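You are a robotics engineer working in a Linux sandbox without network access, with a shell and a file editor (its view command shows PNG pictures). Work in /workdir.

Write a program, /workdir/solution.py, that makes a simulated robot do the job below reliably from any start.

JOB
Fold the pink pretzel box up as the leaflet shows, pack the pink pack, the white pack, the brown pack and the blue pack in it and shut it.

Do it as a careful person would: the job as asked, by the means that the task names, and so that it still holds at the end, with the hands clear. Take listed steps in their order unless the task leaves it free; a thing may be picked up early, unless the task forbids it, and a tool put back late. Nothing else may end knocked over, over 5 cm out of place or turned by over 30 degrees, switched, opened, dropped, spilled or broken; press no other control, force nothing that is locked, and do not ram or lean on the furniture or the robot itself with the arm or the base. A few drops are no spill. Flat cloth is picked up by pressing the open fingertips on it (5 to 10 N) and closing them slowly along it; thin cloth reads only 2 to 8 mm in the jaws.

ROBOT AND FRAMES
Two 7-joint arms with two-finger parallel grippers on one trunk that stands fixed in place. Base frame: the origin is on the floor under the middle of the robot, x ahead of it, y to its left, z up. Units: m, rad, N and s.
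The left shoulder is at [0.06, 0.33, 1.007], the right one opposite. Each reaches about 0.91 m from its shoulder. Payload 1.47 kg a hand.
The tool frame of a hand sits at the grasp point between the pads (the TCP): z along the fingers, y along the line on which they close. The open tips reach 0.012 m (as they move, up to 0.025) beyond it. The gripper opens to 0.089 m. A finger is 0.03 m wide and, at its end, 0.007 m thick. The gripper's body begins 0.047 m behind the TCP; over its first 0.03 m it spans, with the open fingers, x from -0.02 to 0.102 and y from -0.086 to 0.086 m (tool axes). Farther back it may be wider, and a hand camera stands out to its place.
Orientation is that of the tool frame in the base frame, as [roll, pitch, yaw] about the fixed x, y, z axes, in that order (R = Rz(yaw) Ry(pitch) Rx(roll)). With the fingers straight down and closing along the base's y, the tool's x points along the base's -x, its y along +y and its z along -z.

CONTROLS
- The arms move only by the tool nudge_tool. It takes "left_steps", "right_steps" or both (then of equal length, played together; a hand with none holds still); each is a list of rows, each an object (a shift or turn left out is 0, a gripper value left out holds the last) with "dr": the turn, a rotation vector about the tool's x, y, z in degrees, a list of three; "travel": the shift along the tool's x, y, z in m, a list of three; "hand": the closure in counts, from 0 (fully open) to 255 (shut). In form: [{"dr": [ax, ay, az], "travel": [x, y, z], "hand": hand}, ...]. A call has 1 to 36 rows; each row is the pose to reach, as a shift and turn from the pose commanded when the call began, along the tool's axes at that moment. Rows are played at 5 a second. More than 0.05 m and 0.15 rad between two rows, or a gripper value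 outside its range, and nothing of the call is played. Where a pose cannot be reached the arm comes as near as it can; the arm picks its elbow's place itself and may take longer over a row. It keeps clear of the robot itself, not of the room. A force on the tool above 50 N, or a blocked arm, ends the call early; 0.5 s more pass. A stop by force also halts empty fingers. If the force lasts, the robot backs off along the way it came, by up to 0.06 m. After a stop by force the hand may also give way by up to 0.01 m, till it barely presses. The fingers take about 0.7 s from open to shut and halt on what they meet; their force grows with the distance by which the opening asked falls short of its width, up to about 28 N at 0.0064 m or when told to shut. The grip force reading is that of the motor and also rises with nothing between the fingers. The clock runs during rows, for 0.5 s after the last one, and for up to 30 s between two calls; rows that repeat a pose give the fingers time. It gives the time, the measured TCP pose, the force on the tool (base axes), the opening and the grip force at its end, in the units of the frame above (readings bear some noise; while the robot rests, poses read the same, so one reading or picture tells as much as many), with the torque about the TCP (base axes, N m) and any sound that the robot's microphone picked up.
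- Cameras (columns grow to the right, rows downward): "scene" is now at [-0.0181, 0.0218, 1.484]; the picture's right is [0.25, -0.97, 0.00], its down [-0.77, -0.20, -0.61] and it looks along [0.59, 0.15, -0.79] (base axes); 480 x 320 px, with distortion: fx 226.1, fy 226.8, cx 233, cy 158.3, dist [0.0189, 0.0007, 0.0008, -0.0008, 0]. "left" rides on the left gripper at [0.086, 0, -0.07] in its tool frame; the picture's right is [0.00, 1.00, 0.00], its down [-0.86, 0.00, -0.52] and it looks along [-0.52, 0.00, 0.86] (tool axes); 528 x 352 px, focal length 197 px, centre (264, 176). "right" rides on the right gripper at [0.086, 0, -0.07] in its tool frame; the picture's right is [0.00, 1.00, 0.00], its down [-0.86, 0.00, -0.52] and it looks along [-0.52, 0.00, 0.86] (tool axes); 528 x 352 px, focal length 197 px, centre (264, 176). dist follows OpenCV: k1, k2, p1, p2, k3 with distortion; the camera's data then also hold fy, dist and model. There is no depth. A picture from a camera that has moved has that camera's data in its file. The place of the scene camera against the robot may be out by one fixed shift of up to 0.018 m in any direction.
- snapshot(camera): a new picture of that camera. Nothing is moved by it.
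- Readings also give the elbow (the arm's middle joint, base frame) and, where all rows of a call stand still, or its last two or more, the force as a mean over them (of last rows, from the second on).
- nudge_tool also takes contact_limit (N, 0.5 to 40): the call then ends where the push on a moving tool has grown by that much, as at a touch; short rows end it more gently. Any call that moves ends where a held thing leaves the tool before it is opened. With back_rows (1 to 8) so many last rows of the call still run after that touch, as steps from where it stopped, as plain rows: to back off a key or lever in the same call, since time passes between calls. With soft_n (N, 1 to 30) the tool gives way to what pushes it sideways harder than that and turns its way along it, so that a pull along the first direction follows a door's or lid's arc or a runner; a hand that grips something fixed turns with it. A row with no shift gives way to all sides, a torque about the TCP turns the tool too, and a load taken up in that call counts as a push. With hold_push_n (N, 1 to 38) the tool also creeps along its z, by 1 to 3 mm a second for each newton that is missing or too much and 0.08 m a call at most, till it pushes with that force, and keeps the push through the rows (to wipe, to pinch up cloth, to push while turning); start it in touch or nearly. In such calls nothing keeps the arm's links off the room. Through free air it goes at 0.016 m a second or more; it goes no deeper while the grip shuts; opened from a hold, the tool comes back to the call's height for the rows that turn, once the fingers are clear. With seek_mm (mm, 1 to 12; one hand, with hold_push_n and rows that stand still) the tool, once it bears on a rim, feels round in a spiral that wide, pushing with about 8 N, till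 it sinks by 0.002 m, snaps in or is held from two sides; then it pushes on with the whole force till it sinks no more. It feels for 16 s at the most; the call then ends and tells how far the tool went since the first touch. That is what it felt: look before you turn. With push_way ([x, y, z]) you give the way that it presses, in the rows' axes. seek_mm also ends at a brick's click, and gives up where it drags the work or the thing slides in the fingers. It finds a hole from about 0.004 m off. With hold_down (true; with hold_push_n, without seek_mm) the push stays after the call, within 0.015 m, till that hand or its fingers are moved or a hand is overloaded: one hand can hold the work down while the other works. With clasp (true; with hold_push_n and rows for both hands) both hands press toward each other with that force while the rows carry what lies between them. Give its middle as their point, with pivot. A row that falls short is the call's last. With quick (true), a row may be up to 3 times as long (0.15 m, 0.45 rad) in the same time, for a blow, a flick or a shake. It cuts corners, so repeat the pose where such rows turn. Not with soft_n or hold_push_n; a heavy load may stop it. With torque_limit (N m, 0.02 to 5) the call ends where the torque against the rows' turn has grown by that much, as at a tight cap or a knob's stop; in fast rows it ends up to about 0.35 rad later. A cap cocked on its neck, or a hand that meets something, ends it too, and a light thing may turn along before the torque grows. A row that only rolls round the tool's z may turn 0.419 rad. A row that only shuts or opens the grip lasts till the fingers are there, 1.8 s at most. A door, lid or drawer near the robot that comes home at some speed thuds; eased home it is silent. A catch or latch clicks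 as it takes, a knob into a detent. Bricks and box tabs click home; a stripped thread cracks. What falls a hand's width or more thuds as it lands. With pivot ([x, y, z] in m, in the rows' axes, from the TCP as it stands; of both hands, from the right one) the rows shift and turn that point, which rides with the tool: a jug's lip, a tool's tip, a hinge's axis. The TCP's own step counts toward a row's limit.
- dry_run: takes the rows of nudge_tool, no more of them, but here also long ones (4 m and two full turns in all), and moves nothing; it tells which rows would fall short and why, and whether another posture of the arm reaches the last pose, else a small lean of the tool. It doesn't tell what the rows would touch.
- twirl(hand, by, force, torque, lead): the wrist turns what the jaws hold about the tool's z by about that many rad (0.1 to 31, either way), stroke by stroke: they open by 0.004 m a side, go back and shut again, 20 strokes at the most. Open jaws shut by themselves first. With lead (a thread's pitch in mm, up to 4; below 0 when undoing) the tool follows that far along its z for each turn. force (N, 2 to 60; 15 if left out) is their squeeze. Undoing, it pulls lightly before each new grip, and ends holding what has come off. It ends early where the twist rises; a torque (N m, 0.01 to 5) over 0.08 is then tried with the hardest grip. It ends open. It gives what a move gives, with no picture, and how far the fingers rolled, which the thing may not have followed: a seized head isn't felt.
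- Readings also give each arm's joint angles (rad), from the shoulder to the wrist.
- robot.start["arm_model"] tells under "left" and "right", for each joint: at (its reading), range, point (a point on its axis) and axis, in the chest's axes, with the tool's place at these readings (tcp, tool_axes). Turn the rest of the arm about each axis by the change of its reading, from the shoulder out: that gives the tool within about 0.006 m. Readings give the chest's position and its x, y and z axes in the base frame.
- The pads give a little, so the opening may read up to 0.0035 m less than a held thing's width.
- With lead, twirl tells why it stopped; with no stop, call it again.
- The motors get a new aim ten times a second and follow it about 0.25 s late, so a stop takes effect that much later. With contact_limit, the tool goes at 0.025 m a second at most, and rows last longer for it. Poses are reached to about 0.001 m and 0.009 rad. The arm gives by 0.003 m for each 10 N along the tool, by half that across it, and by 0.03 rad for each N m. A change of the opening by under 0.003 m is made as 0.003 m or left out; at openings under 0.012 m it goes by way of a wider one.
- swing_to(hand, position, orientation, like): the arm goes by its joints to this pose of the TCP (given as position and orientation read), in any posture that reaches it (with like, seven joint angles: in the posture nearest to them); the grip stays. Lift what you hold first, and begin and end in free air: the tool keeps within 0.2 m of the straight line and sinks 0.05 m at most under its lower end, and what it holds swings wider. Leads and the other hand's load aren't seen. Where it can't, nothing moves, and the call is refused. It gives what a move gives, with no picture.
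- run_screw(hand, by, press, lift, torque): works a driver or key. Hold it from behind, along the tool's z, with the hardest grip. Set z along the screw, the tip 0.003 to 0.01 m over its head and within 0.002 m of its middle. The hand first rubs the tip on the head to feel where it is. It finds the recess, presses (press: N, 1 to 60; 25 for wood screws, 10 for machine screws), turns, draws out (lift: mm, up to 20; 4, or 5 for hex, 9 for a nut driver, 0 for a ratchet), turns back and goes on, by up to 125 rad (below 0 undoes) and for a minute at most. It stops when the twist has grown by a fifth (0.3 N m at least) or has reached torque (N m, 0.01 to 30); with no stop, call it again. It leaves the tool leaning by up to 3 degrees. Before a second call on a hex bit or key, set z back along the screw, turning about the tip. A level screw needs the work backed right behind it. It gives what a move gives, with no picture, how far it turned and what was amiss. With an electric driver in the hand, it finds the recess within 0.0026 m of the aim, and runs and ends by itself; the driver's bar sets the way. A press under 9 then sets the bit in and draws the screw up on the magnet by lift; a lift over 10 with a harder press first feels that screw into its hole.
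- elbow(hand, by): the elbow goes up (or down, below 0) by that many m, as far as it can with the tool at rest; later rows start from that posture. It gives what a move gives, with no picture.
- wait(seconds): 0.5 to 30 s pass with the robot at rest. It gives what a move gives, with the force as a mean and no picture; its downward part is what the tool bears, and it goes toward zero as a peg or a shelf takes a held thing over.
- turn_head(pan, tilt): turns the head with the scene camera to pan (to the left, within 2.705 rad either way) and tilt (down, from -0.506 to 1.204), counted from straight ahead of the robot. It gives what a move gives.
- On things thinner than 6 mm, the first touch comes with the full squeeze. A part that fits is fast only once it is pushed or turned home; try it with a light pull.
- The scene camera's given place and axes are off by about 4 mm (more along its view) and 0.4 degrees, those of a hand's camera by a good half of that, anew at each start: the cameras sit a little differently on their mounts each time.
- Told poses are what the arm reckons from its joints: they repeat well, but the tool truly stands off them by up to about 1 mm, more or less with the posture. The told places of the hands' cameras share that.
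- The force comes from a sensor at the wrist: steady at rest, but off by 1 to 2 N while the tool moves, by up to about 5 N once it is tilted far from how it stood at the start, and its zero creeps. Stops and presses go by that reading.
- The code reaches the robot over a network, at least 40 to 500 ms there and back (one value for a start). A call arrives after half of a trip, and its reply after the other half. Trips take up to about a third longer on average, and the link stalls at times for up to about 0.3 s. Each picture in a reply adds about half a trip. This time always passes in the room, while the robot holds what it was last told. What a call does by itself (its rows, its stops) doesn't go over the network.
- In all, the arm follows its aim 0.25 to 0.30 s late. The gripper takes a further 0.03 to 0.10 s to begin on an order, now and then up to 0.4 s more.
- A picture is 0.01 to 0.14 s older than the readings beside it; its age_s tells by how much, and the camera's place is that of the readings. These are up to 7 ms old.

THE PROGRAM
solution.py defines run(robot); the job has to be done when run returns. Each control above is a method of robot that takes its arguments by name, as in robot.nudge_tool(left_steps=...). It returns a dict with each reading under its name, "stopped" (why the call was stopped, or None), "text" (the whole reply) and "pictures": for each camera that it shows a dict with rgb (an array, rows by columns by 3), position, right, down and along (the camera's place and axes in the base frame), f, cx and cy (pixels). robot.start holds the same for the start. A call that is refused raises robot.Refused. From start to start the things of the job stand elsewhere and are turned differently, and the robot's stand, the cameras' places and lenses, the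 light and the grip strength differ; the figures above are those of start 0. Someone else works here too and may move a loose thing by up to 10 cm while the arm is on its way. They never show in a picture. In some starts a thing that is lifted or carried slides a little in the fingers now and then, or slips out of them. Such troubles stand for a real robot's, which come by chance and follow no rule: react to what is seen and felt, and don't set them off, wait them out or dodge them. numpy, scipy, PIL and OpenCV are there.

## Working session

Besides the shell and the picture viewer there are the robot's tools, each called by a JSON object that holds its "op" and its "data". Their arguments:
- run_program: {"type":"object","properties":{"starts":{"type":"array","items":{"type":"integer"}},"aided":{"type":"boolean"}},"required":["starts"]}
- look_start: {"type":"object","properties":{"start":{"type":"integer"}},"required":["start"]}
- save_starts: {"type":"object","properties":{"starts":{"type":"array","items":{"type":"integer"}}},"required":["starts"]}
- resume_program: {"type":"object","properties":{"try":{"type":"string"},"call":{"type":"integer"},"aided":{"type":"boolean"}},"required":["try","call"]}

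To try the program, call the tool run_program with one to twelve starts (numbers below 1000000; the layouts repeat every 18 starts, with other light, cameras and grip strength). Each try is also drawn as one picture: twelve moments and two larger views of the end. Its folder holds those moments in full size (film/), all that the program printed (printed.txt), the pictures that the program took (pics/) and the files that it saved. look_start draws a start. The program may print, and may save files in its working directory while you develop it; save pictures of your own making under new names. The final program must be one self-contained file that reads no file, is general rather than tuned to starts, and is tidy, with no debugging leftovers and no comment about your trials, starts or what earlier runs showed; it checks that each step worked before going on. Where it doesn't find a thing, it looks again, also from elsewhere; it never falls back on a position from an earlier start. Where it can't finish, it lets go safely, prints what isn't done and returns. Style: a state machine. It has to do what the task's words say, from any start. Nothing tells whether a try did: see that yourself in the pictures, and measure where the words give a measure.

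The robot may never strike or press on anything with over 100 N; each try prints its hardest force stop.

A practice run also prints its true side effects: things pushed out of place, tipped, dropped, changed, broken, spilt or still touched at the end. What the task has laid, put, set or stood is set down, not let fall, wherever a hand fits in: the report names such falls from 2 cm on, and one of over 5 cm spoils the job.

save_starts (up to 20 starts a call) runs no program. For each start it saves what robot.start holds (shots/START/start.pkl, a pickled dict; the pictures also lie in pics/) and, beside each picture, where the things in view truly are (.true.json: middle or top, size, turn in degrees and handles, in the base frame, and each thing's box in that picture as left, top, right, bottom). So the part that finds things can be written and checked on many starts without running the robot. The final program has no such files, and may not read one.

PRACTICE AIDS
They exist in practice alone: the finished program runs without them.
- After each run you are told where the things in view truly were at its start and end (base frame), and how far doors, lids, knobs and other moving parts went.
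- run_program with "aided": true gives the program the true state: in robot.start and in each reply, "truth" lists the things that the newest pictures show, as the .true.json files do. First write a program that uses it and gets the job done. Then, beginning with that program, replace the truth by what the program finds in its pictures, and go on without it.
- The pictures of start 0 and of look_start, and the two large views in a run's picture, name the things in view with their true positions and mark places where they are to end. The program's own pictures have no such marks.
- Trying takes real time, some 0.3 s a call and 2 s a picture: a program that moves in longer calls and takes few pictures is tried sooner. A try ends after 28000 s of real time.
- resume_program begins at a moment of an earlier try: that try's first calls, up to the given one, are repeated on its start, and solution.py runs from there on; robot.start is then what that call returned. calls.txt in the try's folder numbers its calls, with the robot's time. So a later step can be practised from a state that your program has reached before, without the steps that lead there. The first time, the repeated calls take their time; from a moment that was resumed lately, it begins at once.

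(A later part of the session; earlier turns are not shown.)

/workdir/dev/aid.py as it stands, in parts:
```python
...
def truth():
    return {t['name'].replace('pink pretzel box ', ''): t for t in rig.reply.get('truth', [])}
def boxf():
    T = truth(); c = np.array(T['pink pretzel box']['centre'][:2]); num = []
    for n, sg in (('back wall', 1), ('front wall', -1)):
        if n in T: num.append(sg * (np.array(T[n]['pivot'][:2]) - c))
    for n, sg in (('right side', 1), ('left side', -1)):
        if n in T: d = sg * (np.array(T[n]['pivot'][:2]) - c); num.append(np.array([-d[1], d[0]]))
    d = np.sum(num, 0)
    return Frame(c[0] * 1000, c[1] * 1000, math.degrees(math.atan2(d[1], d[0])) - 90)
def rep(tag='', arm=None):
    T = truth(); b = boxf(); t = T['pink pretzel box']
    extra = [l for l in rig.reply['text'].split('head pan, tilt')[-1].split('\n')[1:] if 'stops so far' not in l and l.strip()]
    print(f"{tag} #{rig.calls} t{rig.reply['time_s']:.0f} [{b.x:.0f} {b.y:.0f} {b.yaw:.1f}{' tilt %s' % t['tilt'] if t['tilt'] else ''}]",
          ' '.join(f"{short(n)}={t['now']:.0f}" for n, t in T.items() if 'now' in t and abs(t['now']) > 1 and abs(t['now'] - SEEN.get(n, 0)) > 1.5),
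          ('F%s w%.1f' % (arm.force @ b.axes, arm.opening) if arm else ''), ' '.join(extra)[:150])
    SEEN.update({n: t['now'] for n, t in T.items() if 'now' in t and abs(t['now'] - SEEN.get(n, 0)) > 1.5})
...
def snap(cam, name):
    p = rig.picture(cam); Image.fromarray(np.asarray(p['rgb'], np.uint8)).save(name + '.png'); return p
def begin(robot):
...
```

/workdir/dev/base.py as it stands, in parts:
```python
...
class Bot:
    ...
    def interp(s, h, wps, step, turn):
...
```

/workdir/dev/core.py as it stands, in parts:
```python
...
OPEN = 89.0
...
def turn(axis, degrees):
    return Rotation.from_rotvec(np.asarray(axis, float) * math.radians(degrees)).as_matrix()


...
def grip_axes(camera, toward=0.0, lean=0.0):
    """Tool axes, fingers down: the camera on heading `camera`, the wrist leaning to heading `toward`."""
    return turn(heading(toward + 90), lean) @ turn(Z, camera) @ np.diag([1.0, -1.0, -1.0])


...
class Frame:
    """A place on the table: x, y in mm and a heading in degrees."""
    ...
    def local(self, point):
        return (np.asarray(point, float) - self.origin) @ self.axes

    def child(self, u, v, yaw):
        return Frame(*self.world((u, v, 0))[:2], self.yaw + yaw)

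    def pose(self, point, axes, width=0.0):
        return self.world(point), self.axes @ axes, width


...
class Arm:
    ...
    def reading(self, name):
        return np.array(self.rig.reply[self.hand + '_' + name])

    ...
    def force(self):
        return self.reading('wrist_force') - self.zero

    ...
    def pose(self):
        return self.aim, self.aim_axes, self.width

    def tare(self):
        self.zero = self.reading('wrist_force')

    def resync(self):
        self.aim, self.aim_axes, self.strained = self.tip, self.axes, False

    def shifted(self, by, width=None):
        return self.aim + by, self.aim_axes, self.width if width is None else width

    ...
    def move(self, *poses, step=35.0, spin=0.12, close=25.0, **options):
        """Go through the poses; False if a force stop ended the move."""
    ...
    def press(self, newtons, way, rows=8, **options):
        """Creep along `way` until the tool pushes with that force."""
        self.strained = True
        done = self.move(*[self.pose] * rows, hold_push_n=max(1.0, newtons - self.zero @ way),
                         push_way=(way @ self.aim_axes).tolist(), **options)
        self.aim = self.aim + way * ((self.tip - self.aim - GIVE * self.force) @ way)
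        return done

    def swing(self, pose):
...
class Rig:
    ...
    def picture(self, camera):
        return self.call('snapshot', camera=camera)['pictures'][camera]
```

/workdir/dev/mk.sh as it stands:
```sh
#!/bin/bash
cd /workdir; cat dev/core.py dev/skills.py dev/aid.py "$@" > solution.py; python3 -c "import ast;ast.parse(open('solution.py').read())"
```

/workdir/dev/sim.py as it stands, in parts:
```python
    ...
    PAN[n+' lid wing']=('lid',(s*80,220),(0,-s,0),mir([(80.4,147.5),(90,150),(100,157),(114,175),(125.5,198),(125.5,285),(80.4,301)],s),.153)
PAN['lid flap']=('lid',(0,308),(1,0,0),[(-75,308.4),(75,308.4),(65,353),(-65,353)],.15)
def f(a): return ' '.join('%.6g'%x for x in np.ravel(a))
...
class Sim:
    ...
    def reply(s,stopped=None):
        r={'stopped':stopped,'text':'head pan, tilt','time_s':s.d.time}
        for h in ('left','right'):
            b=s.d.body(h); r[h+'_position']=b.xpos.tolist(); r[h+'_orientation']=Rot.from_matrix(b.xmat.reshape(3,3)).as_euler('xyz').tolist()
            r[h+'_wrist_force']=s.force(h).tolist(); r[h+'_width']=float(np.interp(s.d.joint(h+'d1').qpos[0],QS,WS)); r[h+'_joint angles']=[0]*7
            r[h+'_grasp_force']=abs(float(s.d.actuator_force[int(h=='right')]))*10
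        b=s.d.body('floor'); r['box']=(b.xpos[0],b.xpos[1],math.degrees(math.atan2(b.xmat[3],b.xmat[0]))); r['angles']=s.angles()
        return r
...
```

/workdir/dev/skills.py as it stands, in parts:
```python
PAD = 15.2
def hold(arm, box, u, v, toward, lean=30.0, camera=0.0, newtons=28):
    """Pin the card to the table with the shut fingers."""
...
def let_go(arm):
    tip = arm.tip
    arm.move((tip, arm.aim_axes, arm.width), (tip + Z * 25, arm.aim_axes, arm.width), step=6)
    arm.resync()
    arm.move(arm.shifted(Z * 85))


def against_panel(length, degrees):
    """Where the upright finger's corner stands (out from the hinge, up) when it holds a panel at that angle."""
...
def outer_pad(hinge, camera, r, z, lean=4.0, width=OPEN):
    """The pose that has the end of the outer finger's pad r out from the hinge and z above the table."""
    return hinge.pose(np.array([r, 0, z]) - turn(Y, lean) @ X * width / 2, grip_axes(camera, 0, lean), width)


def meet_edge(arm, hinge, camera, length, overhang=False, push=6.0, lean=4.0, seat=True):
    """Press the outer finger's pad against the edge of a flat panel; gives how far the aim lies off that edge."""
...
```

{"op": "resume_program", "data": {"try": "030_start7", "call": 126, "aided": true}}

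```text
start 7: the program ran to its end; ended at 214 s after 8 calls; force stops 0; side effects: wb box right back ear is still touched; wb box left back ear is still touched; picture: runs/031_start7/film.png
truly, at the start (base frame, m): pink pretzel box middle [0.465, 0.055, 0.741], turned 6.0 degrees; pink pack middle [0.476, -0.217, 0.75], turned -96.0 degrees; pink pretzel box inside top [0.465, 0.056, 0.742], turned 6.0 degrees; white pack middle [0.384, -0.176, 0.75], turned 12.0 degrees; brown pack middle [0.593, -0.194, 0.75], turned 177.0 degrees; blue pack middle [0.692, -0.148, 0.75], turned -115.0 degrees; pink pretzel box left side middle [0.355, 0.044, 0.741], turned to -0.0 degrees (shut 90.0, open 0.0); pink pretzel box left front ear middle [0.366, -0.069, 0.741], turned to 0.0 degrees (shut 90.0, open 0.0); pink pretzel box left back ear middle [0.344, 0.157, 0.741], turned to 0.0 degrees (shut 90.0, open 0.0); pink pretzel box front wall middle [0.476, -0.059, 0.741], turned to -0.0 degrees (shut 90.0, open 0.0); pink pretzel box back wall middle [0.454, 0.168, 0.741], turned to -0.0 degrees (shut 90.0, open 0.0); pink pretzel box wall top middle [0.479, -0.088, 0.741], turned to -0.0 degrees (shut 90.0, open 0.0); pink pretzel box inner wall middle [0.481, -0.117, 0.741], turned to -0.0 degrees (shut 90.0, open 0.0); pink pretzel box right side middle [0.575, 0.065, 0.741], turned to 0.0 degrees (shut 90.0, open 0.0); pink pretzel box right front ear middle [0.586, -0.048, 0.741], turned to -0.0 degrees (shut 90.0, open 0.0); pink pretzel box right back ear middle [0.564, 0.178, 0.741], turned to 0.0 degrees (shut 90.0, open 0.0)
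truly, at the end (base frame, m): pink pretzel box middle [0.458, 0.057, 0.742], turned 6.0 degrees; pink pack middle [0.473, -0.185, 0.75], turned -96.0 degrees; pink pretzel box inside top [0.458, 0.058, 0.743], turned 6.0 degrees; white pack middle [0.383, -0.176, 0.75], turned 13.0 degrees; brown pack middle [0.593, -0.194, 0.75], turned 177.0 degrees; blue pack middle [0.692, -0.148, 0.75], turned -115.0 degrees; pink pretzel box back wall middle [0.447, 0.17, 0.741], turned to 0.5 degrees (shut 90.0, open 0.0); pink pretzel box left back ear middle [0.395, 0.139, 0.767], turned to 84.5 degrees (shut 90.0, open 0.0); pink pretzel box right back ear middle [0.503, 0.15, 0.767], turned to 83.8 degrees (shut 90.0, open 0.0); pink pretzel box wall top middle [0.467, -0.027, 0.797], turned to 74.8 degrees (shut 90.0, open 0.0); pink pretzel box inner wall middle [0.466, -0.025, 0.771], turned to 104.3 degrees (shut 90.0, open 0.0); pink pretzel box front wall middle [0.467, -0.03, 0.77], turned to 89.7 degrees (shut 90.0, open 0.0); pink pretzel box left side middle [0.376, 0.049, 0.769], turned to 91.5 degrees (shut 90.0, open 0.0); pink pretzel box right side middle [0.54, 0.065, 0.769], turned to 91.4 degrees (shut 90.0, open 0.0); pink pretzel box lid middle [0.436, 0.28, 0.741], turned to -0.0 degrees (shut 90.0, open 0.0); pink pretzel box left lid wing middle [0.334, 0.274, 0.741], turned to 0.0 degrees (shut 90.0, open 0.0)
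truly, parts that move: pink pretzel box left side turns from 90 (shut) to 0 (open) degrees: -0 at the start, -0 to 91.5 on the way, 91.5 at the end; pink pretzel box left front ear turns from 90 (shut) to 0 (open) degrees: 0 at the start, 0 to 0 on the way, 0 at the end; pink pretzel box left back ear turns from 90 (shut) to 0 (open) degrees: 0 at the start, 0 to 84.7 on the way, 84.5 at the end; pink pretzel box front wall turns from 90 (shut) to 0 (open) degrees: -0 at the start, -0 to 89.8 on the way, 89.7 at the end; pink pretzel box back wall turns from 90 (shut) to 0 (open) degrees: -0 at the start, -0 to 0.6 on the way, 0.5 at the end; pink pretzel box wall top turns from 90 (shut) to 0 (open) degrees: -0 at the start, -0 to 77.2 on the way, 74.8 at the end; pink pretzel box inner wall turns from 90 (shut) to 0 (open) degrees: -0 at the start, -0 to 107.3 on the way, 104.3 at the end; pink pretzel box right side turns from 90 (shut) to 0 (open) degrees: 0 at the start, 0 to 91.5 on the way, 91.4 at the end
start #1 t208 [458 57 5.7] wt=73 iw=107 fw=90 lbe=85 rbe=84 rs=92 ls=92  
down #2 t209 [458 57 5.7]  F[-3.4  2.5  8.1] w6.5 
    [89.8, 73.0, 107.3] [-2.5  0.  20.2] 13.7 [0.458, 0.057, 0.741]
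down #3 t210 [458 57 5.7]  F[-5.4  2.6 13. ] w6.5 
    [89.8, 73.1, 107.1] [-2.5  0.  20.2] 13.2 [0.458, 0.057, 0.741]
down #4 t210 [458 57 5.7]  F[-4.7  1.9 16.2] w6.5 
    [89.8, 73.7, 106.6] [-2.4  0.7 18.7] 13.5 [0.458, 0.057, 0.741]
down #5 t211 [458 57 5.7]  F[-3.8  1.6 16.1] w6.5 
    [89.8, 74.4, 105.9] [-2.4  1.4 15.7] 13.3 [0.458, 0.057, 0.741]
open #6 t213 [458 57 5.7 tilt 1] iw=104 wt=75 F[-0.1 -0.1 -0.1] w25.9 
    [89.7, 74.8, 104.3] [ 0.2 -0.2 12.7] 0.1 [0.458, 0.057, 0.742]
up #7 t214 [458 57 5.7 tilt 1]  F[-0.1  0.1 -0.2] w25.9 
    [89.7, 74.8, 104.3] [ 0.2  0.4 92.8] 0.1 [0.458, 0.057, 0.742]
```

```bash
cd /workdir && cat > dev/t2.py <<'E'
def run(robot):
    rig,L,R=begin(robot)
    B=boxf(); rep('start')
    H=boxf().child(0,-87.1,-90)
    def A():
        t=rig.reply['text']; 
        print('   ',[truth()[n]['now'] for n in ('front wall','wall top','inner wall')], H.local(R.tip), R.reading('grasp_force'), [l for l in t.split('\n') if not re.match('(left|right|chest|head|time)',l)])
    at=lambda r,z,w: H.pose((r,0,z),grip_axes(90),w)
    R.width=0; R.resync(); R.strained=True
    for z in (14,8):
        R.move(at(-2.4,z,0),step=3); rep('down',R); A()
    R.move(at(-2.4,8,9)); rep('loose',R); A()
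    R.move(at(-2.4,14,26)); rep('open',R); A()
    R.move(R.shifted(Z*70)); R.move(at(-2.4,70,0)); R.move(at(-2.4,59,0),step=4); R.tare()
    for f in (8,16,28):
        R.press(f,-Z); rep('press',R); A()
    R.move(at(-2.4,70,0),step=5); rep('up',R); A()
    print(truth()['inner wall'], list(rig.reply))
E
dev/mk.sh dev/t2.py
```

```text
(no output)
```

{"op": "resume_program", "data": {"try": "030_start7", "call": 126, "aided": true}}

```text
start 7: the program ran to its end; ended at 225 s after 12 calls; force stops 0; side effects: wb box right back ear is still touched; wb box left back ear is still touched; picture: runs/032_start7/film.png
truly, at the start (base frame, m): pink pretzel box middle [0.465, 0.055, 0.741], turned 6.0 degrees; pink pack middle [0.476, -0.217, 0.75], turned -96.0 degrees; pink pretzel box inside top [0.465, 0.056, 0.742], turned 6.0 degrees; white pack middle [0.384, -0.176, 0.75], turned 12.0 degrees; brown pack middle [0.593, -0.194, 0.75], turned 177.0 degrees; blue pack middle [0.692, -0.148, 0.75], turned -115.0 degrees; pink pretzel box left side middle [0.355, 0.044, 0.741], turned to -0.0 degrees (shut 90.0, open 0.0); pink pretzel box left front ear middle [0.366, -0.069, 0.741], turned to 0.0 degrees (shut 90.0, open 0.0); pink pretzel box left back ear middle [0.344, 0.157, 0.741], turned to 0.0 degrees (shut 90.0, open 0.0); pink pretzel box front wall middle [0.476, -0.059, 0.741], turned to -0.0 degrees (shut 90.0, open 0.0); pink pretzel box back wall middle [0.454, 0.168, 0.741], turned to -0.0 degrees (shut 90.0, open 0.0); pink pretzel box wall top middle [0.479, -0.088, 0.741], turned to -0.0 degrees (shut 90.0, open 0.0); pink pretzel box inner wall middle [0.481, -0.117, 0.741], turned to -0.0 degrees (shut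 90.0, open 0.0); pink pretzel box right side middle [0.575, 0.065, 0.741], turned to 0.0 degrees (shut 90.0, open 0.0); pink pretzel box right front ear middle [0.586, -0.048, 0.741], turned to -0.0 degrees (shut 90.0, open 0.0); pink pretzel box right back ear middle [0.564, 0.178, 0.741], turned to 0.0 degrees (shut 90.0, open 0.0)
truly, at the end (base frame, m): pink pretzel box middle [0.458, 0.057, 0.742], turned 6.0 degrees; pink pack middle [0.473, -0.185, 0.75], turned -96.0 degrees; pink pretzel box inside top [0.458, 0.058, 0.743], turned 6.0 degrees; white pack middle [0.383, -0.176, 0.75], turned 13.0 degrees; brown pack middle [0.593, -0.194, 0.75], turned 177.0 degrees; blue pack middle [0.692, -0.148, 0.75], turned -115.0 degrees; pink pretzel box wall top middle [0.467, -0.027, 0.796], turned to 87.7 degrees (shut 90.0, open 0.0); pink pretzel box back wall middle [0.447, 0.171, 0.741], turned to 0.4 degrees (shut 90.0, open 0.0); pink pretzel box left back ear middle [0.396, 0.139, 0.767], turned to 84.2 degrees (shut 90.0, open 0.0); pink pretzel box right back ear middle [0.503, 0.15, 0.767], turned to 83.4 degrees (shut 90.0, open 0.0); pink pretzel box inner wall middle [0.466, -0.024, 0.77], turned to 91.6 degrees (shut 90.0, open 0.0); pink pretzel box front wall middle [0.467, -0.029, 0.769], turned to 90.4 degrees (shut 90.0, open 0.0); pink pretzel box left side middle [0.376, 0.049, 0.769], turned to 91.5 degrees (shut 90.0, open 0.0); pink pretzel box right side middle [0.541, 0.065, 0.769], turned to 91.4 degrees (shut 90.0, open 0.0); pink pretzel box lid middle [0.436, 0.28, 0.741], turned to -0.1 degrees (shut 90.0, open 0.0); pink pretzel box left lid wing middle [0.334, 0.274, 0.741], turned to 0.0 degrees (shut 90.0, open 0.0)
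truly, parts that move: pink pretzel box left side turns from 90 (shut) to 0 (open) degrees: -0 at the start, -0 to 91.5 on the way, 91.5 at the end; pink pretzel box left front ear turns from 90 (shut) to 0 (open) degrees: 0 at the start, 0 to 0 on the way, 0 at the end; pink pretzel box left back ear turns from 90 (shut) to 0 (open) degrees: 0 at the start, 0 to 84.7 on the way, 84.2 at the end; pink pretzel box front wall turns from 90 (shut) to 0 (open) degrees: -0 at the start, -0 to 90.5 on the way, 90.4 at the end; pink pretzel box back wall turns from 90 (shut) to 0 (open) degrees: -0 at the start, -0 to 0.5 on the way, 0.4 at the end; pink pretzel box wall top turns from 90 (shut) to 0 (open) degrees: -0 at the start, -0 to 87.7 on the way, 87.7 at the end; pink pretzel box inner wall turns from 90 (shut) to 0 (open) degrees: -0 at the start, -0 to 107.3 on the way, 91.6 at the end; pink pretzel box right side turns from 90 (shut) to 0 (open) degrees: 0 at the start, 0 to 91.5 on the way, 91.4 at the end
start #1 t208 [458 57 5.7] wt=73 iw=107 fw=90 lbe=85 rbe=84 rs=92 ls=92  
down #2 t209 [458 57 5.7]  F[-5.3  2.6 13.1] w6.5 
    [89.8, 73.2, 107.1] [-2.5  0.  20.2] 13.7 []
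down #3 t210 [458 57 5.7]  F[-5.2  1.8 16.9] w6.5 
    [89.8, 74.0, 106.3] [-2.5  1.6 16.2] 14.1 []
loose #4 t212 [458 57 5.9]  F[-0.5  2.7  1.5] w10.1 
    [89.8, 73.8, 106.4] [-0.3 -0.4  7.2] 0.9 []
open #5 t214 [458 57 5.9] iw=105 F[-0.1  0.   0.1] w25.9 
    [89.7, 73.8, 105.3] [-0.  -0.3 12.9] 0.1 []
press #9 t219 [458 57 5.9]  F[-3.1 -1.9  7.5] w0.0 
    [89.7, 74.0, 105.0] [ 0.3 -0.  55.9] 17.0 []
press #10 t221 [458 57 5.7]  F[-7.4 -4.6 17.1] w0.0 
    [89.7, 74.5, 104.6] [ 0.   0.1 55.5] 17.7 []
press #11 t223 [458 57 5.5] wt=88 iw=92 F[-11.9  -6.2  27.9] w0.0 heard: click, click
    [90.5, 87.7, 91.6] [-1.2  0.1 55. ] 17.2 ['heard: click, click']
up #12 t225 [458 57 5.5]  F[-0.3 -0.1 -0.5] w0.0 
    [90.4, 87.7, 91.6] [ 0.4 -0.4 69.8] 16.9 []
{'name': 'pink pretzel box inner wall', 'centre': [0.466, -0.024, 0.77], 'handles': [[0.466, -0.024, 0.751]], 'moves': 'turns', 'axis': [-1.0, -0.1, 0.0], 'pivot': [0.466, -0.024, 0.796], 'now': 91.6, 'shut_open': [90.0, 0.0]} ['stopped', 'text', 'time_s', 'left_position', 'left_orientation', 'left_wrist_force', 'left_mean force', 'left_still pressing with', 'left_wrist_torque', 'left_width', 'left_grasp_force', 'left_joint angles', 'left_elbow', 'right_position', 'right_orientation', 'right_wrist_force', 'right_mean force', 'right_wrist_torque', 'right_width', 'right_grasp_force', 'right_joint angles', 'right_elbow', 'chest position', 'chest axes', 'head pan, tilt', 'truth', 'pictures', 'arm_model', 'taken', "right joints allow a turn about the tool's z of", 'heard']
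```

```bash
cd /workdir
tail -3 runs/032_start7/calls.txt
cat > dev/t2.py <<'E'
def run(robot):
    rig,L,R=begin(robot)
    B=boxf(); rep('start'); names=('back wall','lid','lid flap')
    print(list(truth()))
    L.aim=L.aim-Z*10; L.width=OPEN
    let_go(L); R.width=0; R.resync(); R.move(R.shifted(Z*40)); B=boxf()
    H=B.child(0,87.1,90); at=lambda r,z: outer_pad(H,-90,r,z)
    L.swing(at(272,90))
    hold(R,B,0,-10,270,12,newtons=22); rep('hold',R)
    H=boxf().child(0,87.1,90)
    A=lambda: [t['now'] for n,t in truth().items() if n in ('back wall','lid') or 'flap' in n]
    off=meet_edge(L,H,-90,266,seat=False,push=4)
    for a in (2,4,6,9,12,16,20,25,30,36,42,50,58,66,74,82,90,96):
        L.move(at(*against_panel(266,a)+off*np.interp(a,(45,100),(1,0))))
        f=L.force@H.axes
        print(f"[{a}: {'/'.join('%.0f'%x for x in A())} F{f[0]:.1f},{f[2]:.1f}]",end='')
        if np.linalg.norm(f)>15 or (a>8 and A()[0]<2): break
    snap('scene','a'); rep('end')
E
dev/mk.sh dev/t2.py
```

```text
136 221.0 s nudge_tool
137 223.2 s nudge_tool
138 225.2 s nudge_tool
```

{"op": "resume_program", "data": {"try": "032_start7", "call": 138, "aided": true}}

```text
start 7: the program ran to its end; ended at 255 s after 23 calls; force stops 0; side effects: wb box is still touched; picture: runs/033_start7/film.png
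truly, at the start (base frame, m): pink pretzel box middle [0.465, 0.055, 0.741], turned 6.0 degrees; pink pack middle [0.476, -0.217, 0.75], turned -96.0 degrees; pink pretzel box inside top [0.465, 0.056, 0.742], turned 6.0 degrees; white pack middle [0.384, -0.176, 0.75], turned 12.0 degrees; brown pack middle [0.593, -0.194, 0.75], turned 177.0 degrees; blue pack middle [0.692, -0.148, 0.75], turned -115.0 degrees; pink pretzel box left side middle [0.355, 0.044, 0.741], turned to -0.0 degrees (shut 90.0, open 0.0); pink pretzel box left front ear middle [0.366, -0.069, 0.741], turned to 0.0 degrees (shut 90.0, open 0.0); pink pretzel box left back ear middle [0.344, 0.157, 0.741], turned to 0.0 degrees (shut 90.0, open 0.0); pink pretzel box front wall middle [0.476, -0.059, 0.741], turned to -0.0 degrees (shut 90.0, open 0.0); pink pretzel box back wall middle [0.454, 0.168, 0.741], turned to -0.0 degrees (shut 90.0, open 0.0); pink pretzel box wall top middle [0.479, -0.088, 0.741], turned to -0.0 degrees (shut 90.0, open 0.0); pink pretzel box inner wall middle [0.481, -0.117, 0.741], turned to -0.0 degrees (shut 90.0, open 0.0); pink pretzel box right side middle [0.575, 0.065, 0.741], turned to 0.0 degrees (shut 90.0, open 0.0); pink pretzel box right front ear middle [0.586, -0.048, 0.741], turned to -0.0 degrees (shut 90.0, open 0.0); pink pretzel box right back ear middle [0.564, 0.178, 0.741], turned to 0.0 degrees (shut 90.0, open 0.0)
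truly, at the end (base frame, m): pink pretzel box middle [0.456, 0.056, 0.741], turned 6.0 degrees; pink pack middle [0.473, -0.185, 0.75], turned -96.0 degrees; pink pretzel box inside top [0.456, 0.057, 0.742], turned 6.0 degrees; white pack middle [0.383, -0.176, 0.75], turned 13.0 degrees; brown pack middle [0.593, -0.194, 0.75], turned 177.0 degrees; pink pretzel box inner wall middle [0.465, -0.026, 0.769], turned to 91.6 degrees (shut 90.0, open 0.0); pink pretzel box front wall middle [0.465, -0.031, 0.768], turned to 89.5 degrees (shut 90.0, open 0.0); pink pretzel box wall top middle [0.465, -0.029, 0.795], turned to 87.6 degrees (shut 90.0, open 0.0); pink pretzel box lid flap middle [0.423, 0.385, 0.741], turned to 0.7 degrees (shut 90.0, open 0.0); pink pretzel box left side middle [0.374, 0.048, 0.768], turned to 91.2 degrees (shut 90.0, open 0.0); pink pretzel box right side middle [0.539, 0.064, 0.768], turned to 91.2 degrees (shut 90.0, open 0.0); pink pretzel box lid middle [0.434, 0.28, 0.741], turned to -0.0 degrees (shut 90.0, open 0.0); pink pretzel box left back ear middle [0.393, 0.14, 0.767], turned to 80.3 degrees (shut 90.0, open 0.0); pink pretzel box right back ear middle [0.502, 0.151, 0.767], turned to 80.1 degrees (shut 90.0, open 0.0); pink pretzel box back wall middle [0.445, 0.17, 0.741], turned to 0.0 degrees (shut 90.0, open 0.0); pink pretzel box right lid wing middle [0.535, 0.293, 0.741], turned to 0.0 degrees (shut 90.0, open 0.0)
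truly, parts that move: pink pretzel box left side turns from 90 (shut) to 0 (open) degrees: -0 at the start, -0 to 91.5 on the way, 91.2 at the end; pink pretzel box left front ear turns from 90 (shut) to 0 (open) degrees: 0 at the start, 0 to 0 on the way, 0 at the end; pink pretzel box left back ear turns from 90 (shut) to 0 (open) degrees: 0 at the start, 0 to 84.7 on the way, 80.3 at the end; pink pretzel box front wall turns from 90 (shut) to 0 (open) degrees: -0 at the start, -0 to 90.5 on the way, 89.5 at the end; pink pretzel box back wall turns from 90 (shut) to 0 (open) degrees: -0 at the start, -0 to 1.6 on the way, 0 at the end; pink pretzel box wall top turns from 90 (shut) to 0 (open) degrees: -0 at the start, -0 to 87.7 on the way, 87.6 at the end; pink pretzel box inner wall turns from 90 (shut) to 0 (open) degrees: -0 at the start, -0 to 107.3 on the way, 91.6 at the end; pink pretzel box right side turns from 90 (shut) to 0 (open) degrees: 0 at the start, 0 to 91.5 on the way, 91.2 at the end
start #1 t225 [458 57 5.5] wt=88 lbe=84 rbe=83 iw=92 fw=90 ls=92 rs=91  
['pink pretzel box', 'pink pack', 'inside', 'white pack', 'brown pack', 'blue pack', 'wall top', 'back wall', 'left back ear', 'right back ear', 'inner wall', 'front wall', 'left side', 'right side', 'lid', 'left lid wing']
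hold #13 t244 [457 56 5.5] lbe=80 rbe=80 F[-0.4 -0.5 22.4] w0.0 
   seat [ 1.6 -0.2  0.1] [-0.1  0.  -2.2] [3.  0.8 4.1]
[2: 1/2 F3.6,0.0][4: 2/4 F3.7,0.5][6: 2/6/1 F2.4,0.2][9: 3/9/2 F2.3,0.4][12: 1/-0/0 F-0.3,-0.1]end #23 t255 [456 56 5.5]
```

```bash
cd /workdir
sed -n '149,153p' runs/033_start7/calls.txt
cat > dev/t2.py <<'E'
def run(robot):
    rig,L,R=begin(robot)
    B=boxf(); rep('start')
    H=boxf().child(0,141.1,90); at=lambda r,z,w=OPEN,lean=4: outer_pad(H,-90,r,z,lean,w)
    A=lambda: '/'.join('%.0f'%truth()[n]['now'] if n in truth() else '?' for n in ('back wall','lid','lid flap'))
    def say(tag):
        f=L.force@H.axes; print(f"[{tag}: {A()} F{f[0]:.1f},{f[2]:.1f}]",end=''); return np.linalg.norm(f)
    L.width=OPEN
    off=meet_edge(L,H,-90,212,seat=False,push=4.5)
    for a in (3,6,10,15,20,25,30,35,40,45,50,58,66,74,82,90):
        L.move(at(*against_panel(212,a)+off*np.interp(a,(45,100),(1,0))),step=10)
        if say(a)>15 or (a>12 and truth()['lid']['now']<2): return
    L.move(at(0.8,188,8,0),step=15,close=20); say('near')
    P=lambda r,z,w=0: H.pose((r,0,z),grip_axes(-90),w)
    L.move(P(0,188)); say('pinch'); rep('',L); L.strained=True
    arc=lambda a: P(54*math.cos(math.radians(a))-54-np.interp(a,(60,90),(0,25)),188+55*math.sin(math.radians(a)))
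    for a in (15,30,45,60,75,90):
        L.move(arc(a),step=8)
        if say(a)>15: return
    snap('scene','a'); rep('up',L)
    L.move(*[arc(a) for a in (75,60,45,30,15,0)],step=10); say('back')
    L.move(P(0,188,20)); say('open')
    inner=lambda a: P(190*math.cos(math.radians(a))-0.8*math.sin(math.radians(a))+10,190*math.sin(math.radians(a))+3,20)
    for a in (75,60,45,30,15,6):
        L.move(inner(a),step=20); say(a)
    rep('end',L)
E
dev/mk.sh dev/t2.py
```

```text
149 241.3 s nudge_tool
150 242.1 s nudge_tool
151 243.5 s nudge_tool
152 245.0 s nudge_tool
153 246.4 s nudge_tool
```

{"op": "resume_program", "data": {"try": "033_start7", "call": 151, "aided": true}}

```text
start 7: the program ran to its end; ended at 256 s after 10 calls; force stops 0; side effects: wb box is still touched; picture: runs/034_start7/film.png
truly, at the start (base frame, m): pink pretzel box middle [0.465, 0.055, 0.741], turned 6.0 degrees; pink pack middle [0.476, -0.217, 0.75], turned -96.0 degrees; pink pretzel box inside top [0.465, 0.056, 0.742], turned 6.0 degrees; white pack middle [0.384, -0.176, 0.75], turned 12.0 degrees; brown pack middle [0.593, -0.194, 0.75], turned 177.0 degrees; blue pack middle [0.692, -0.148, 0.75], turned -115.0 degrees; pink pretzel box left side middle [0.355, 0.044, 0.741], turned to -0.0 degrees (shut 90.0, open 0.0); pink pretzel box left front ear middle [0.366, -0.069, 0.741], turned to 0.0 degrees (shut 90.0, open 0.0); pink pretzel box left back ear middle [0.344, 0.157, 0.741], turned to 0.0 degrees (shut 90.0, open 0.0); pink pretzel box front wall middle [0.476, -0.059, 0.741], turned to -0.0 degrees (shut 90.0, open 0.0); pink pretzel box back wall middle [0.454, 0.168, 0.741], turned to -0.0 degrees (shut 90.0, open 0.0);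 pink pretzel box wall top middle [0.479, -0.088, 0.741], turned to -0.0 degrees (shut 90.0, open 0.0); pink pretzel box inner wall middle [0.481, -0.117, 0.741], turned to -0.0 degrees (shut 90.0, open 0.0); pink pretzel box right side middle [0.575, 0.065, 0.741], turned to 0.0 degrees (shut 90.0, open 0.0); pink pretzel box right front ear middle [0.586, -0.048, 0.741], turned to -0.0 degrees (shut 90.0, open 0.0); pink pretzel box right back ear middle [0.564, 0.178, 0.741], turned to 0.0 degrees (shut 90.0, open 0.0)
truly, at the end (base frame, m): pink pretzel box middle [0.456, 0.056, 0.741], turned 6.0 degrees; pink pack middle [0.473, -0.185, 0.75], turned -96.0 degrees; pink pretzel box inside top [0.456, 0.057, 0.742], turned 6.0 degrees; white pack middle [0.383, -0.176, 0.75], turned 13.0 degrees; brown pack middle [0.593, -0.194, 0.75], turned 177.0 degrees; pink pretzel box inner wall middle [0.465, -0.026, 0.769], turned to 91.6 degrees (shut 90.0, open 0.0); pink pretzel box front wall middle [0.465, -0.031, 0.768], turned to 89.5 degrees (shut 90.0, open 0.0); pink pretzel box wall top middle [0.465, -0.029, 0.795], turned to 87.6 degrees (shut 90.0, open 0.0); pink pretzel box left side middle [0.374, 0.048, 0.768], turned to 91.1 degrees (shut 90.0, open 0.0); pink pretzel box right side middle [0.539, 0.064, 0.768], turned to 91.1 degrees (shut 90.0, open 0.0); pink pretzel box left front ear middle [0.412, -0.034, 0.767], turned to 89.6 degrees (shut 90.0, open 0.0); pink pretzel box right front ear middle [0.518, -0.023, 0.767], turned to 89.6 degrees (shut 90.0, open 0.0); pink pretzel box lid flap middle [0.423, 0.385, 0.741], turned to 0.4 degrees (shut 90.0, open 0.0); pink pretzel box lid middle [0.434, 0.279, 0.741], turned to -0.0 degrees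 (shut 90.0, open 0.0); pink pretzel box left back ear middle [0.393, 0.139, 0.767], turned to 80.4 degrees (shut 90.0, open 0.0); pink pretzel box right back ear middle [0.502, 0.151, 0.767], turned to 80.1 degrees (shut 90.0, open 0.0)
truly, parts that move: pink pretzel box left side turns from 90 (shut) to 0 (open) degrees: -0 at the start, -0 to 91.5 on the way, 91.1 at the end; pink pretzel box left front ear turns from 90 (shut) to 0 (open) degrees: 0 at the start, 0 to 90 on the way, 89.6 at the end; pink pretzel box left back ear turns from 90 (shut) to 0 (open) degrees: 0 at the start, 0 to 84.2 on the way, 80.4 at the end; pink pretzel box front wall turns from 90 (shut) to 0 (open) degrees: -0 at the start, -0 to 90.4 on the way, 89.5 at the end; pink pretzel box back wall turns from 90 (shut) to 0 (open) degrees: -0 at the start, -0 to 0.4 on the way, 0 at the end; pink pretzel box wall top turns from 90 (shut) to 0 (open) degrees: -0 at the start, -0 to 87.7 on the way, 87.6 at the end; pink pretzel box inner wall turns from 90 (shut) to 0 (open) degrees: -0 at the start, -0 to 91.6 on the way, 91.6 at the end; pink pretzel box right side turns from 90 (shut) to 0 (open) degrees: 0 at the start, 0 to 91.4 on the way, 91.1 at the end
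start #1 t244 [457 56 5.5] iw=92 fw=90 wt=88 ls=91 rs=91 lfe=90 rfe=90 lbe=80 rbe=80  
   seat [ 1.3 -1.3  0. ] [-1.7 -0.  -2.3] [ 5.4 -0.   3.4]
[3: ?/3/3 F5.3,0.0][6: ?/5/4 F4.0,0.0][10: ?/8/4 F4.2,0.7][15: ?/12/6 F3.9,0.2][20: ?/-0/0 F0.0,-0.4]
```

```bash
cd /workdir
cat >> dev/skills.py <<'E'


def wall_grip(box, z=25.0, width=0.0):
    return box.pose((0, -84.8, z), grip_axes(0), width)[:1] + (box.axes @ grip_axes(180 - 180),) + (width,)
E
python3 - <<'E'
s=open('/workdir/dev/skills.py').read()
s=s[:s.index("def wall_grip")]+'''def wall_grip(box, z=25.0, width=0.0):
    return box.pose((0, -84.8, z), grip_axes(0), width)


def behind_panel(hinge, along, degrees, lean):
    """The pose that has the leading edge of the shut finger tips on the back of a panel, `along` from its hinge."""
    R = grip_axes(180, 0, lean)
    corner = turn(Y, -degrees) @ np.array([along, 0, -0.8]) + Z * 0.8
    return hinge.pose(corner - R[:, 0] * PAD, R)
'''
open('/workdir/dev/skills.py','w').write(s)
E
cat > dev/t2.py <<'E'
def run(robot):
    rig,L,R=begin(robot)
    B=boxf(); rep('start')
    L.aim=L.aim-Z*10; L.width=OPEN
    let_go(L); R.width=0; R.resync(); B=boxf()
    R.move(wall_grip(B,75,30)); R.tare(); R.move(wall_grip(B,25,30),step=15); R.move(wall_grip(B,25,0)); rep('grip',R)
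    T=Frame(433,57,8)
    R.move(wall_grip(B,27),wall_grip(T,27),wall_grip(T,24),step=10,spin=.04); rep('posed',R)
    H=boxf().child(-55,87.1,90)
    A=lambda: '/'.join('%.0f'%truth()[n]['now'] if n in truth() else '?' for n in ('back wall','lid','lid flap'))
    def say(tag):
        f=L.force@H.axes; print(f"[{tag}: {A()} F{f[0]:.1f},{f[2]:.1f}]",end=''); return np.linalg.norm(f)
    L.move(L.shifted(0*Z,0)); L.swing(behind_panel(H,275,18,35)); 
    L.move(behind_panel(H,275,5,35)); L.tare(); L.move(behind_panel(H,275,-3.5,35),behind_panel(H,255,-3.5,35),step=8); say('under'); snap('left','a')
    for a in (0,5,10,20,30,40,50,60,70,80,90,98,104):
        L.move(behind_panel(H,np.interp(a,(0,40),(252,244)),a,np.interp(a,(30,90),(35,10))),step=15)
        if say(a)>15: return
    snap('scene','b'); rep('up',R)
    for a in (90,70,50,35,20,10):
        L.move(behind_panel(H,np.interp(a,(0,40),(252,244)),a,np.interp(a,(30,90),(35,10))),step=20); say(a)
    L.move(behind_panel(H,290,10,35),behind_panel(H,300,25,20)); say('off'); rep('end',R)
E
dev/mk.sh dev/t2.py
```

```text
(no output)
```

{"op": "resume_program", "data": {"try": "032_start7", "call": 138, "aided": true}}

```text
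start 7: the program ran to its end; ended at 272 s after 33 calls; force stops 0; side effects: wb box front is still touched; wb box inner is still touched; picture: runs/035_start7/film.png
truly, at the start (base frame, m): pink pretzel box middle [0.465, 0.055, 0.741], turned 6.0 degrees; pink pack middle [0.476, -0.217, 0.75], turned -96.0 degrees; pink pretzel box inside top [0.465, 0.056, 0.742], turned 6.0 degrees; white pack middle [0.384, -0.176, 0.75], turned 12.0 degrees; brown pack middle [0.593, -0.194, 0.75], turned 177.0 degrees; blue pack middle [0.692, -0.148, 0.75], turned -115.0 degrees; pink pretzel box left side middle [0.355, 0.044, 0.741], turned to -0.0 degrees (shut 90.0, open 0.0); pink pretzel box left front ear middle [0.366, -0.069, 0.741], turned to 0.0 degrees (shut 90.0, open 0.0); pink pretzel box left back ear middle [0.344, 0.157, 0.741], turned to 0.0 degrees (shut 90.0, open 0.0); pink pretzel box front wall middle [0.476, -0.059, 0.741], turned to -0.0 degrees (shut 90.0, open 0.0); pink pretzel box back wall middle [0.454, 0.168, 0.741], turned to -0.0 degrees (shut 90.0, open 0.0); pink pretzel box wall top middle [0.479, -0.088, 0.741], turned to -0.0 degrees (shut 90.0, open 0.0); pink pretzel box inner wall middle [0.481, -0.117, 0.741], turned to -0.0 degrees (shut 90.0, open 0.0); pink pretzel box right side middle [0.575, 0.065, 0.741], turned to 0.0 degrees (shut 90.0, open 0.0); pink pretzel box right front ear middle [0.586, -0.048, 0.741], turned to -0.0 degrees (shut 90.0, open 0.0); pink pretzel box right back ear middle [0.564, 0.178, 0.741], turned to 0.0 degrees (shut 90.0, open 0.0)
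truly, at the end (base frame, m): pink pretzel box middle [0.433, 0.057, 0.741], turned 8.0 degrees; pink pack middle [0.473, -0.185, 0.75], turned -96.0 degrees; pink pretzel box inside top [0.433, 0.059, 0.742], turned 8.0 degrees; white pack middle [0.383, -0.176, 0.75], turned 13.0 degrees; brown pack middle [0.593, -0.194, 0.75], turned 177.0 degrees; pink pretzel box wall top middle [0.445, -0.027, 0.795], turned to 87.8 degrees (shut 90.0, open 0.0); pink pretzel box inner wall middle [0.445, -0.024, 0.769], turned to 92.7 degrees (shut 90.0, open 0.0); pink pretzel box front wall middle [0.446, -0.029, 0.768], turned to 89.9 degrees (shut 90.0, open 0.0); pink pretzel box right front ear middle [0.499, -0.019, 0.768], turned to 89.6 degrees (shut 90.0, open 0.0); pink pretzel box right side middle [0.516, 0.069, 0.768], turned to 89.7 degrees (shut 90.0, open 0.0); pink pretzel box left side middle [0.351, 0.046, 0.769], turned to 89.8 degrees (shut 90.0, open 0.0); pink pretzel box lid flap middle [0.387, 0.382, 0.778], turned to 0.6 degrees (shut 90.0, open 0.0); pink pretzel box right back ear middle [0.476, 0.154, 0.769], turned to 80.8 degrees (shut 90.0, open 0.0); pink pretzel box left back ear middle [0.366, 0.138, 0.769], turned to 81.0 degrees (shut 90.0, open 0.0); pink pretzel box back wall middle [0.417, 0.171, 0.741], turned to -1.0 degrees (shut 90.0, open 0.0); pink pretzel box left lid wing middle [0.301, 0.268, 0.758], turned to 0.0 degrees (shut 90.0, open 0.0)
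truly, parts that move: pink pretzel box left side turns from 90 (shut) to 0 (open) degrees: -0 at the start, -0 to 91.5 on the way, 89.8 at the end; pink pretzel box left front ear turns from 90 (shut) to 0 (open) degrees: 0 at the start, 0 to 90 on the way, 89.6 at the end; pink pretzel box left back ear turns from 90 (shut) to 0 (open) degrees: 0 at the start, 0 to 84.2 on the way, 81 at the end; pink pretzel box front wall turns from 90 (shut) to 0 (open) degrees: -0 at the start, -0 to 90.4 on the way, 89.9 at the end; pink pretzel box back wall turns from 90 (shut) to 0 (open) degrees: -0 at the start, -1.5 to 0.4 on the way, -1 at the end; pink pretzel box wall top turns from 90 (shut) to 0 (open) degrees: -0 at the start, -0 to 87.8 on the way, 87.8 at the end; pink pretzel box inner wall turns from 90 (shut) to 0 (open) degrees: -0 at the start, -0 to 92.7 on the way, 92.7 at the end; pink pretzel box right side turns from 90 (shut) to 0 (open) degrees: 0 at the start, 0 to 91.4 on the way, 89.7 at the end
start #1 t225 [458 57 5.5] wt=88 lbe=84 rbe=83 iw=92 fw=90 lfe=90 rfe=90 ls=92 rs=91  
grip #6 t232 [458 57 5.7] lbe=80 rbe=80 F[-0.4 -0.1  2.2] w6.5 
posed #7 t234 [434 57 7.6]  F[-0.4 -0.2  2.3] w6.5 
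[under: ?/1/0 F0.5,-0.8][0: ?/4/0 F-0.0,-0.7][5: ?/7/1 F0.2,-0.9][10: ?/9/2 F0.7,-0.9][20: ?/14/3 F0.3,-0.8][30: ?/22/3 F0.1,-0.9][40: ?/34/3 F0.3,-0.6][50: ?/45/3 F-0.0,-0.4][60: ?/56/3 F0.6,-0.6][70: -2/12/? F-0.2,-0.2][80: -1/13/? F-0.1,-0.4][90: -1/13/? F-0.4,-0.6][98: -1/13/? F-0.2,-0.7][104: -1/13/? F0.4,-0.8]up #26 t261 [433 58 8.1] rs=90 ls=90 l=13 F[-1.2 -0.   3.2] w6.5 
[90: -1/14/1 F0.3,-0.5][70: -1/14/1 F0.1,-0.3][50: -1/14/1 F0.1,0.0][35: -1/14/1 F-0.3,-0.2][20: -1/15/1 F-0.3,-0.7][10: -1/8/1 F-0.1,0.1][off: -1/12/1 F0.0,-0.4]end #33 t272 [434 58 8.1]  F[0.6 0.6 2.8] w6.5
```

```bash
cd /workdir
cat > dev/t2.py <<'E'
def angles():
    T=truth(); g=lambda n: '%.0f'%T[n]['now'] if n in T else '?'
    b=g('back wall')
    if b=='?' and 'lid' in T:
        p=boxf().local(np.array(T['lid']['pivot'])*1000); b='~%.0f'%math.degrees(math.atan2(p[2]-1,p[1]-87.1))
    return '/'.join([b,g('lid'),g('lid flap')])
def run(robot):
    rig,L,R=begin(robot)
    B=boxf(); rep('start')
    H=boxf().child(-60,141.1,90); at=lambda r,z,lean,w=OPEN: outer_pad(H,-90,r,z,lean,w)
    def say(tag):
        f=L.force@H.axes; print(f"[{tag}: {angles()} F{f[0]:.1f},{f[2]:.1f}]",end=''); return np.linalg.norm(f)
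    L.width=OPEN
    L.swing(at(222,90,20)); L.move(at(222,20,20)); L.tare(); L.move(at(220,-10,20),at(207,-10,20),step=8); say('under')
    rig.picture('scene')
    for a in (0,10,20,30,45,60,75,90):
        along=np.interp(a,(0,40,90),(207,200,195)); s,c=math.sin(math.radians(a)),math.cos(math.radians(a))
        L.move(at(along*c+.8*s,along*s,np.interp(a,(40,90),(20,0))),step=15)
        if say(a)>15: return
    L.move(at(0.8,190,0,8),step=15,close=20); say('near')
    P=lambda r,z,w=0: H.pose((r,0,z),grip_axes(-90),w)
    L.move(P(0,190)); say('pinch'); rep('',L); L.strained=True; snap('right','r0')
    arc=lambda a: P(54*math.cos(math.radians(a))-54-np.interp(a,(60,90),(0,25)),190+54*math.sin(math.radians(a))-np.interp(a,(0,60),(0,10)))
    for a in (15,25,35,45,60,75,90):
        L.move(arc(a),step=8)
        if say(a)>12: break
    snap('scene','a'); rep('up',L); snap('right','r1'); rep('')
E
dev/mk.sh dev/t2.py
```

```text
(no output)
```

{"op": "resume_program", "data": {"try": "035_start7", "call": 145, "aided": true}}

```text
start 7: the program ran to its end; ended at 261 s after 25 calls; force stops 0; side effects: wb box front is still touched; wb box inner is still touched; wb box flap is still touched; picture: runs/036_start7/film.png
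truly, at the start (base frame, m): pink pretzel box middle [0.465, 0.055, 0.741], turned 6.0 degrees; pink pack middle [0.476, -0.217, 0.75], turned -96.0 degrees; pink pretzel box inside top [0.465, 0.056, 0.742], turned 6.0 degrees; white pack middle [0.384, -0.176, 0.75], turned 12.0 degrees; brown pack middle [0.593, -0.194, 0.75], turned 177.0 degrees; blue pack middle [0.692, -0.148, 0.75], turned -115.0 degrees; pink pretzel box left side middle [0.355, 0.044, 0.741], turned to -0.0 degrees (shut 90.0, open 0.0); pink pretzel box left front ear middle [0.366, -0.069, 0.741], turned to 0.0 degrees (shut 90.0, open 0.0); pink pretzel box left back ear middle [0.344, 0.157, 0.741], turned to 0.0 degrees (shut 90.0, open 0.0); pink pretzel box front wall middle [0.476, -0.059, 0.741], turned to -0.0 degrees (shut 90.0, open 0.0); pink pretzel box back wall middle [0.454, 0.168, 0.741], turned to -0.0 degrees (shut 90.0, open 0.0); pink pretzel box wall top middle [0.479, -0.088, 0.741], turned to -0.0 degrees (shut 90.0, open 0.0); pink pretzel box inner wall middle [0.481, -0.117, 0.741], turned to -0.0 degrees (shut 90.0, open 0.0); pink pretzel box right side middle [0.575, 0.065, 0.741], turned to 0.0 degrees (shut 90.0, open 0.0); pink pretzel box right front ear middle [0.586, -0.048, 0.741], turned to -0.0 degrees (shut 90.0, open 0.0); pink pretzel box right back ear middle [0.564, 0.178, 0.741], turned to 0.0 degrees (shut 90.0, open 0.0)
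truly, at the end (base frame, m): pink pretzel box middle [0.433, 0.058, 0.744], turned 8.0 degrees; pink pack middle [0.473, -0.185, 0.75], turned -96.0 degrees; pink pretzel box inside top [0.432, 0.059, 0.745], turned 8.0 degrees; white pack middle [0.383, -0.176, 0.75], turned 13.0 degrees; brown pack middle [0.593, -0.194, 0.75], turned 177.0 degrees; pink pretzel box wall top middle [0.445, -0.028, 0.795], turned to 86.8 degrees (shut 90.0, open 0.0); pink pretzel box inner wall middle [0.445, -0.025, 0.769], turned to 93.7 degrees (shut 90.0, open 0.0); pink pretzel box front wall middle [0.445, -0.029, 0.768], turned to 90.4 degrees (shut 90.0, open 0.0); pink pretzel box right front ear middle [0.499, -0.019, 0.768], turned to 90.0 degrees (shut 90.0, open 0.0); pink pretzel box left front ear middle [0.391, -0.035, 0.768], turned to 90.0 degrees (shut 90.0, open 0.0); pink pretzel box right side middle [0.516, 0.069, 0.771], turned to 89.0 degrees (shut 90.0, open 0.0); pink pretzel box left side middle [0.35, 0.045, 0.771], turned to 89.0 degrees (shut 90.0, open 0.0); pink pretzel box left lid wing middle [0.32, 0.125, 0.883], turned to 0.0 degrees (shut 90.0, open 0.0); pink pretzel box lid middle [0.421, 0.14, 0.879], turned to 32.9 degrees (shut 90.0, open 0.0); pink pretzel box right back ear middle [0.475, 0.149, 0.774], turned to 88.4 degrees (shut 90.0, open 0.0); pink pretzel box left back ear middle [0.366, 0.133, 0.774], turned to 88.4 degrees (shut 90.0, open 0.0)
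truly, parts that move: pink pretzel box left side turns from 90 (shut) to 0 (open) degrees: -0 at the start, -0 to 91.5 on the way, 89 at the end; pink pretzel box left front ear turns from 90 (shut) to 0 (open) degrees: 0 at the start, 0 to 90 on the way, 90 at the end; pink pretzel box left back ear turns from 90 (shut) to 0 (open) degrees: 0 at the start, 0 to 88.4 on the way, 88.4 at the end; pink pretzel box front wall turns from 90 (shut) to 0 (open) degrees: -0 at the start, -0 to 90.5 on the way, 90.4 at the end; pink pretzel box back wall turns from 90 (shut) to 0 (open) degrees: -0 at the start, -0 to 0.4 on the way, -0 at the end; pink pretzel box wall top turns from 90 (shut) to 0 (open) degrees: -0 at the start, -0 to 87.8 on the way, 86.8 at the end; pink pretzel box inner wall turns from 90 (shut) to 0 (open) degrees: -0 at the start, -0 to 93.7 on the way, 93.7 at the end; pink pretzel box right side turns from 90 (shut) to 0 (open) degrees: 0 at the start, 0 to 91.4 on the way, 89 at the end
start #1 t234 [434 57 7.6] wt=88 iw=93 fw=90 rfe=90 lfe=90 rs=91 ls=91 rbe=80 lbe=80  
[under: ~0/0/-0 F3.0,0.4][0: ~1/2/-0 F3.2,0.0][10: ~2/9/2 F2.5,0.6][20: ~6/14/4 F2.0,0.6][30: ~10/21/4 F1.6,0.4][45: ~11/34/4 F0.4,0.2][60: ~12/49/4 F0.6,0.4][75: ~12/64/4 F0.7,0.4][90: ~12/79/3 F0.5,0.9][near: ~9/81/2 F0.2,0.2][pinch: ~9/81/1 F0.5,0.6] #15 t253 [433 57 8.1] l=81 F[0.6 0.5 0.6] w2.0 
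[15: ~20/77/0 F0.1,-1.0][25: ~26/73/-1 F0.5,-2.4][35: ~33/69/-2 F0.7,-2.8][45: ~38/68/-4 F0.8,-2.9][60: ~45/66/-7 F1.0,-2.8][75: ~62/41/-9 F1.0,-1.2][90: ~74/33/-14 F1.3,-1.5]up #24 t260 [433 58 8.1 tilt 2] rs=89 ls=89 l=33 rbe=88 lbe=88 F[ 1.6  1.3 -1.5] w2.0 
 #25 t260 [433 58 8.1 tilt 2]
```

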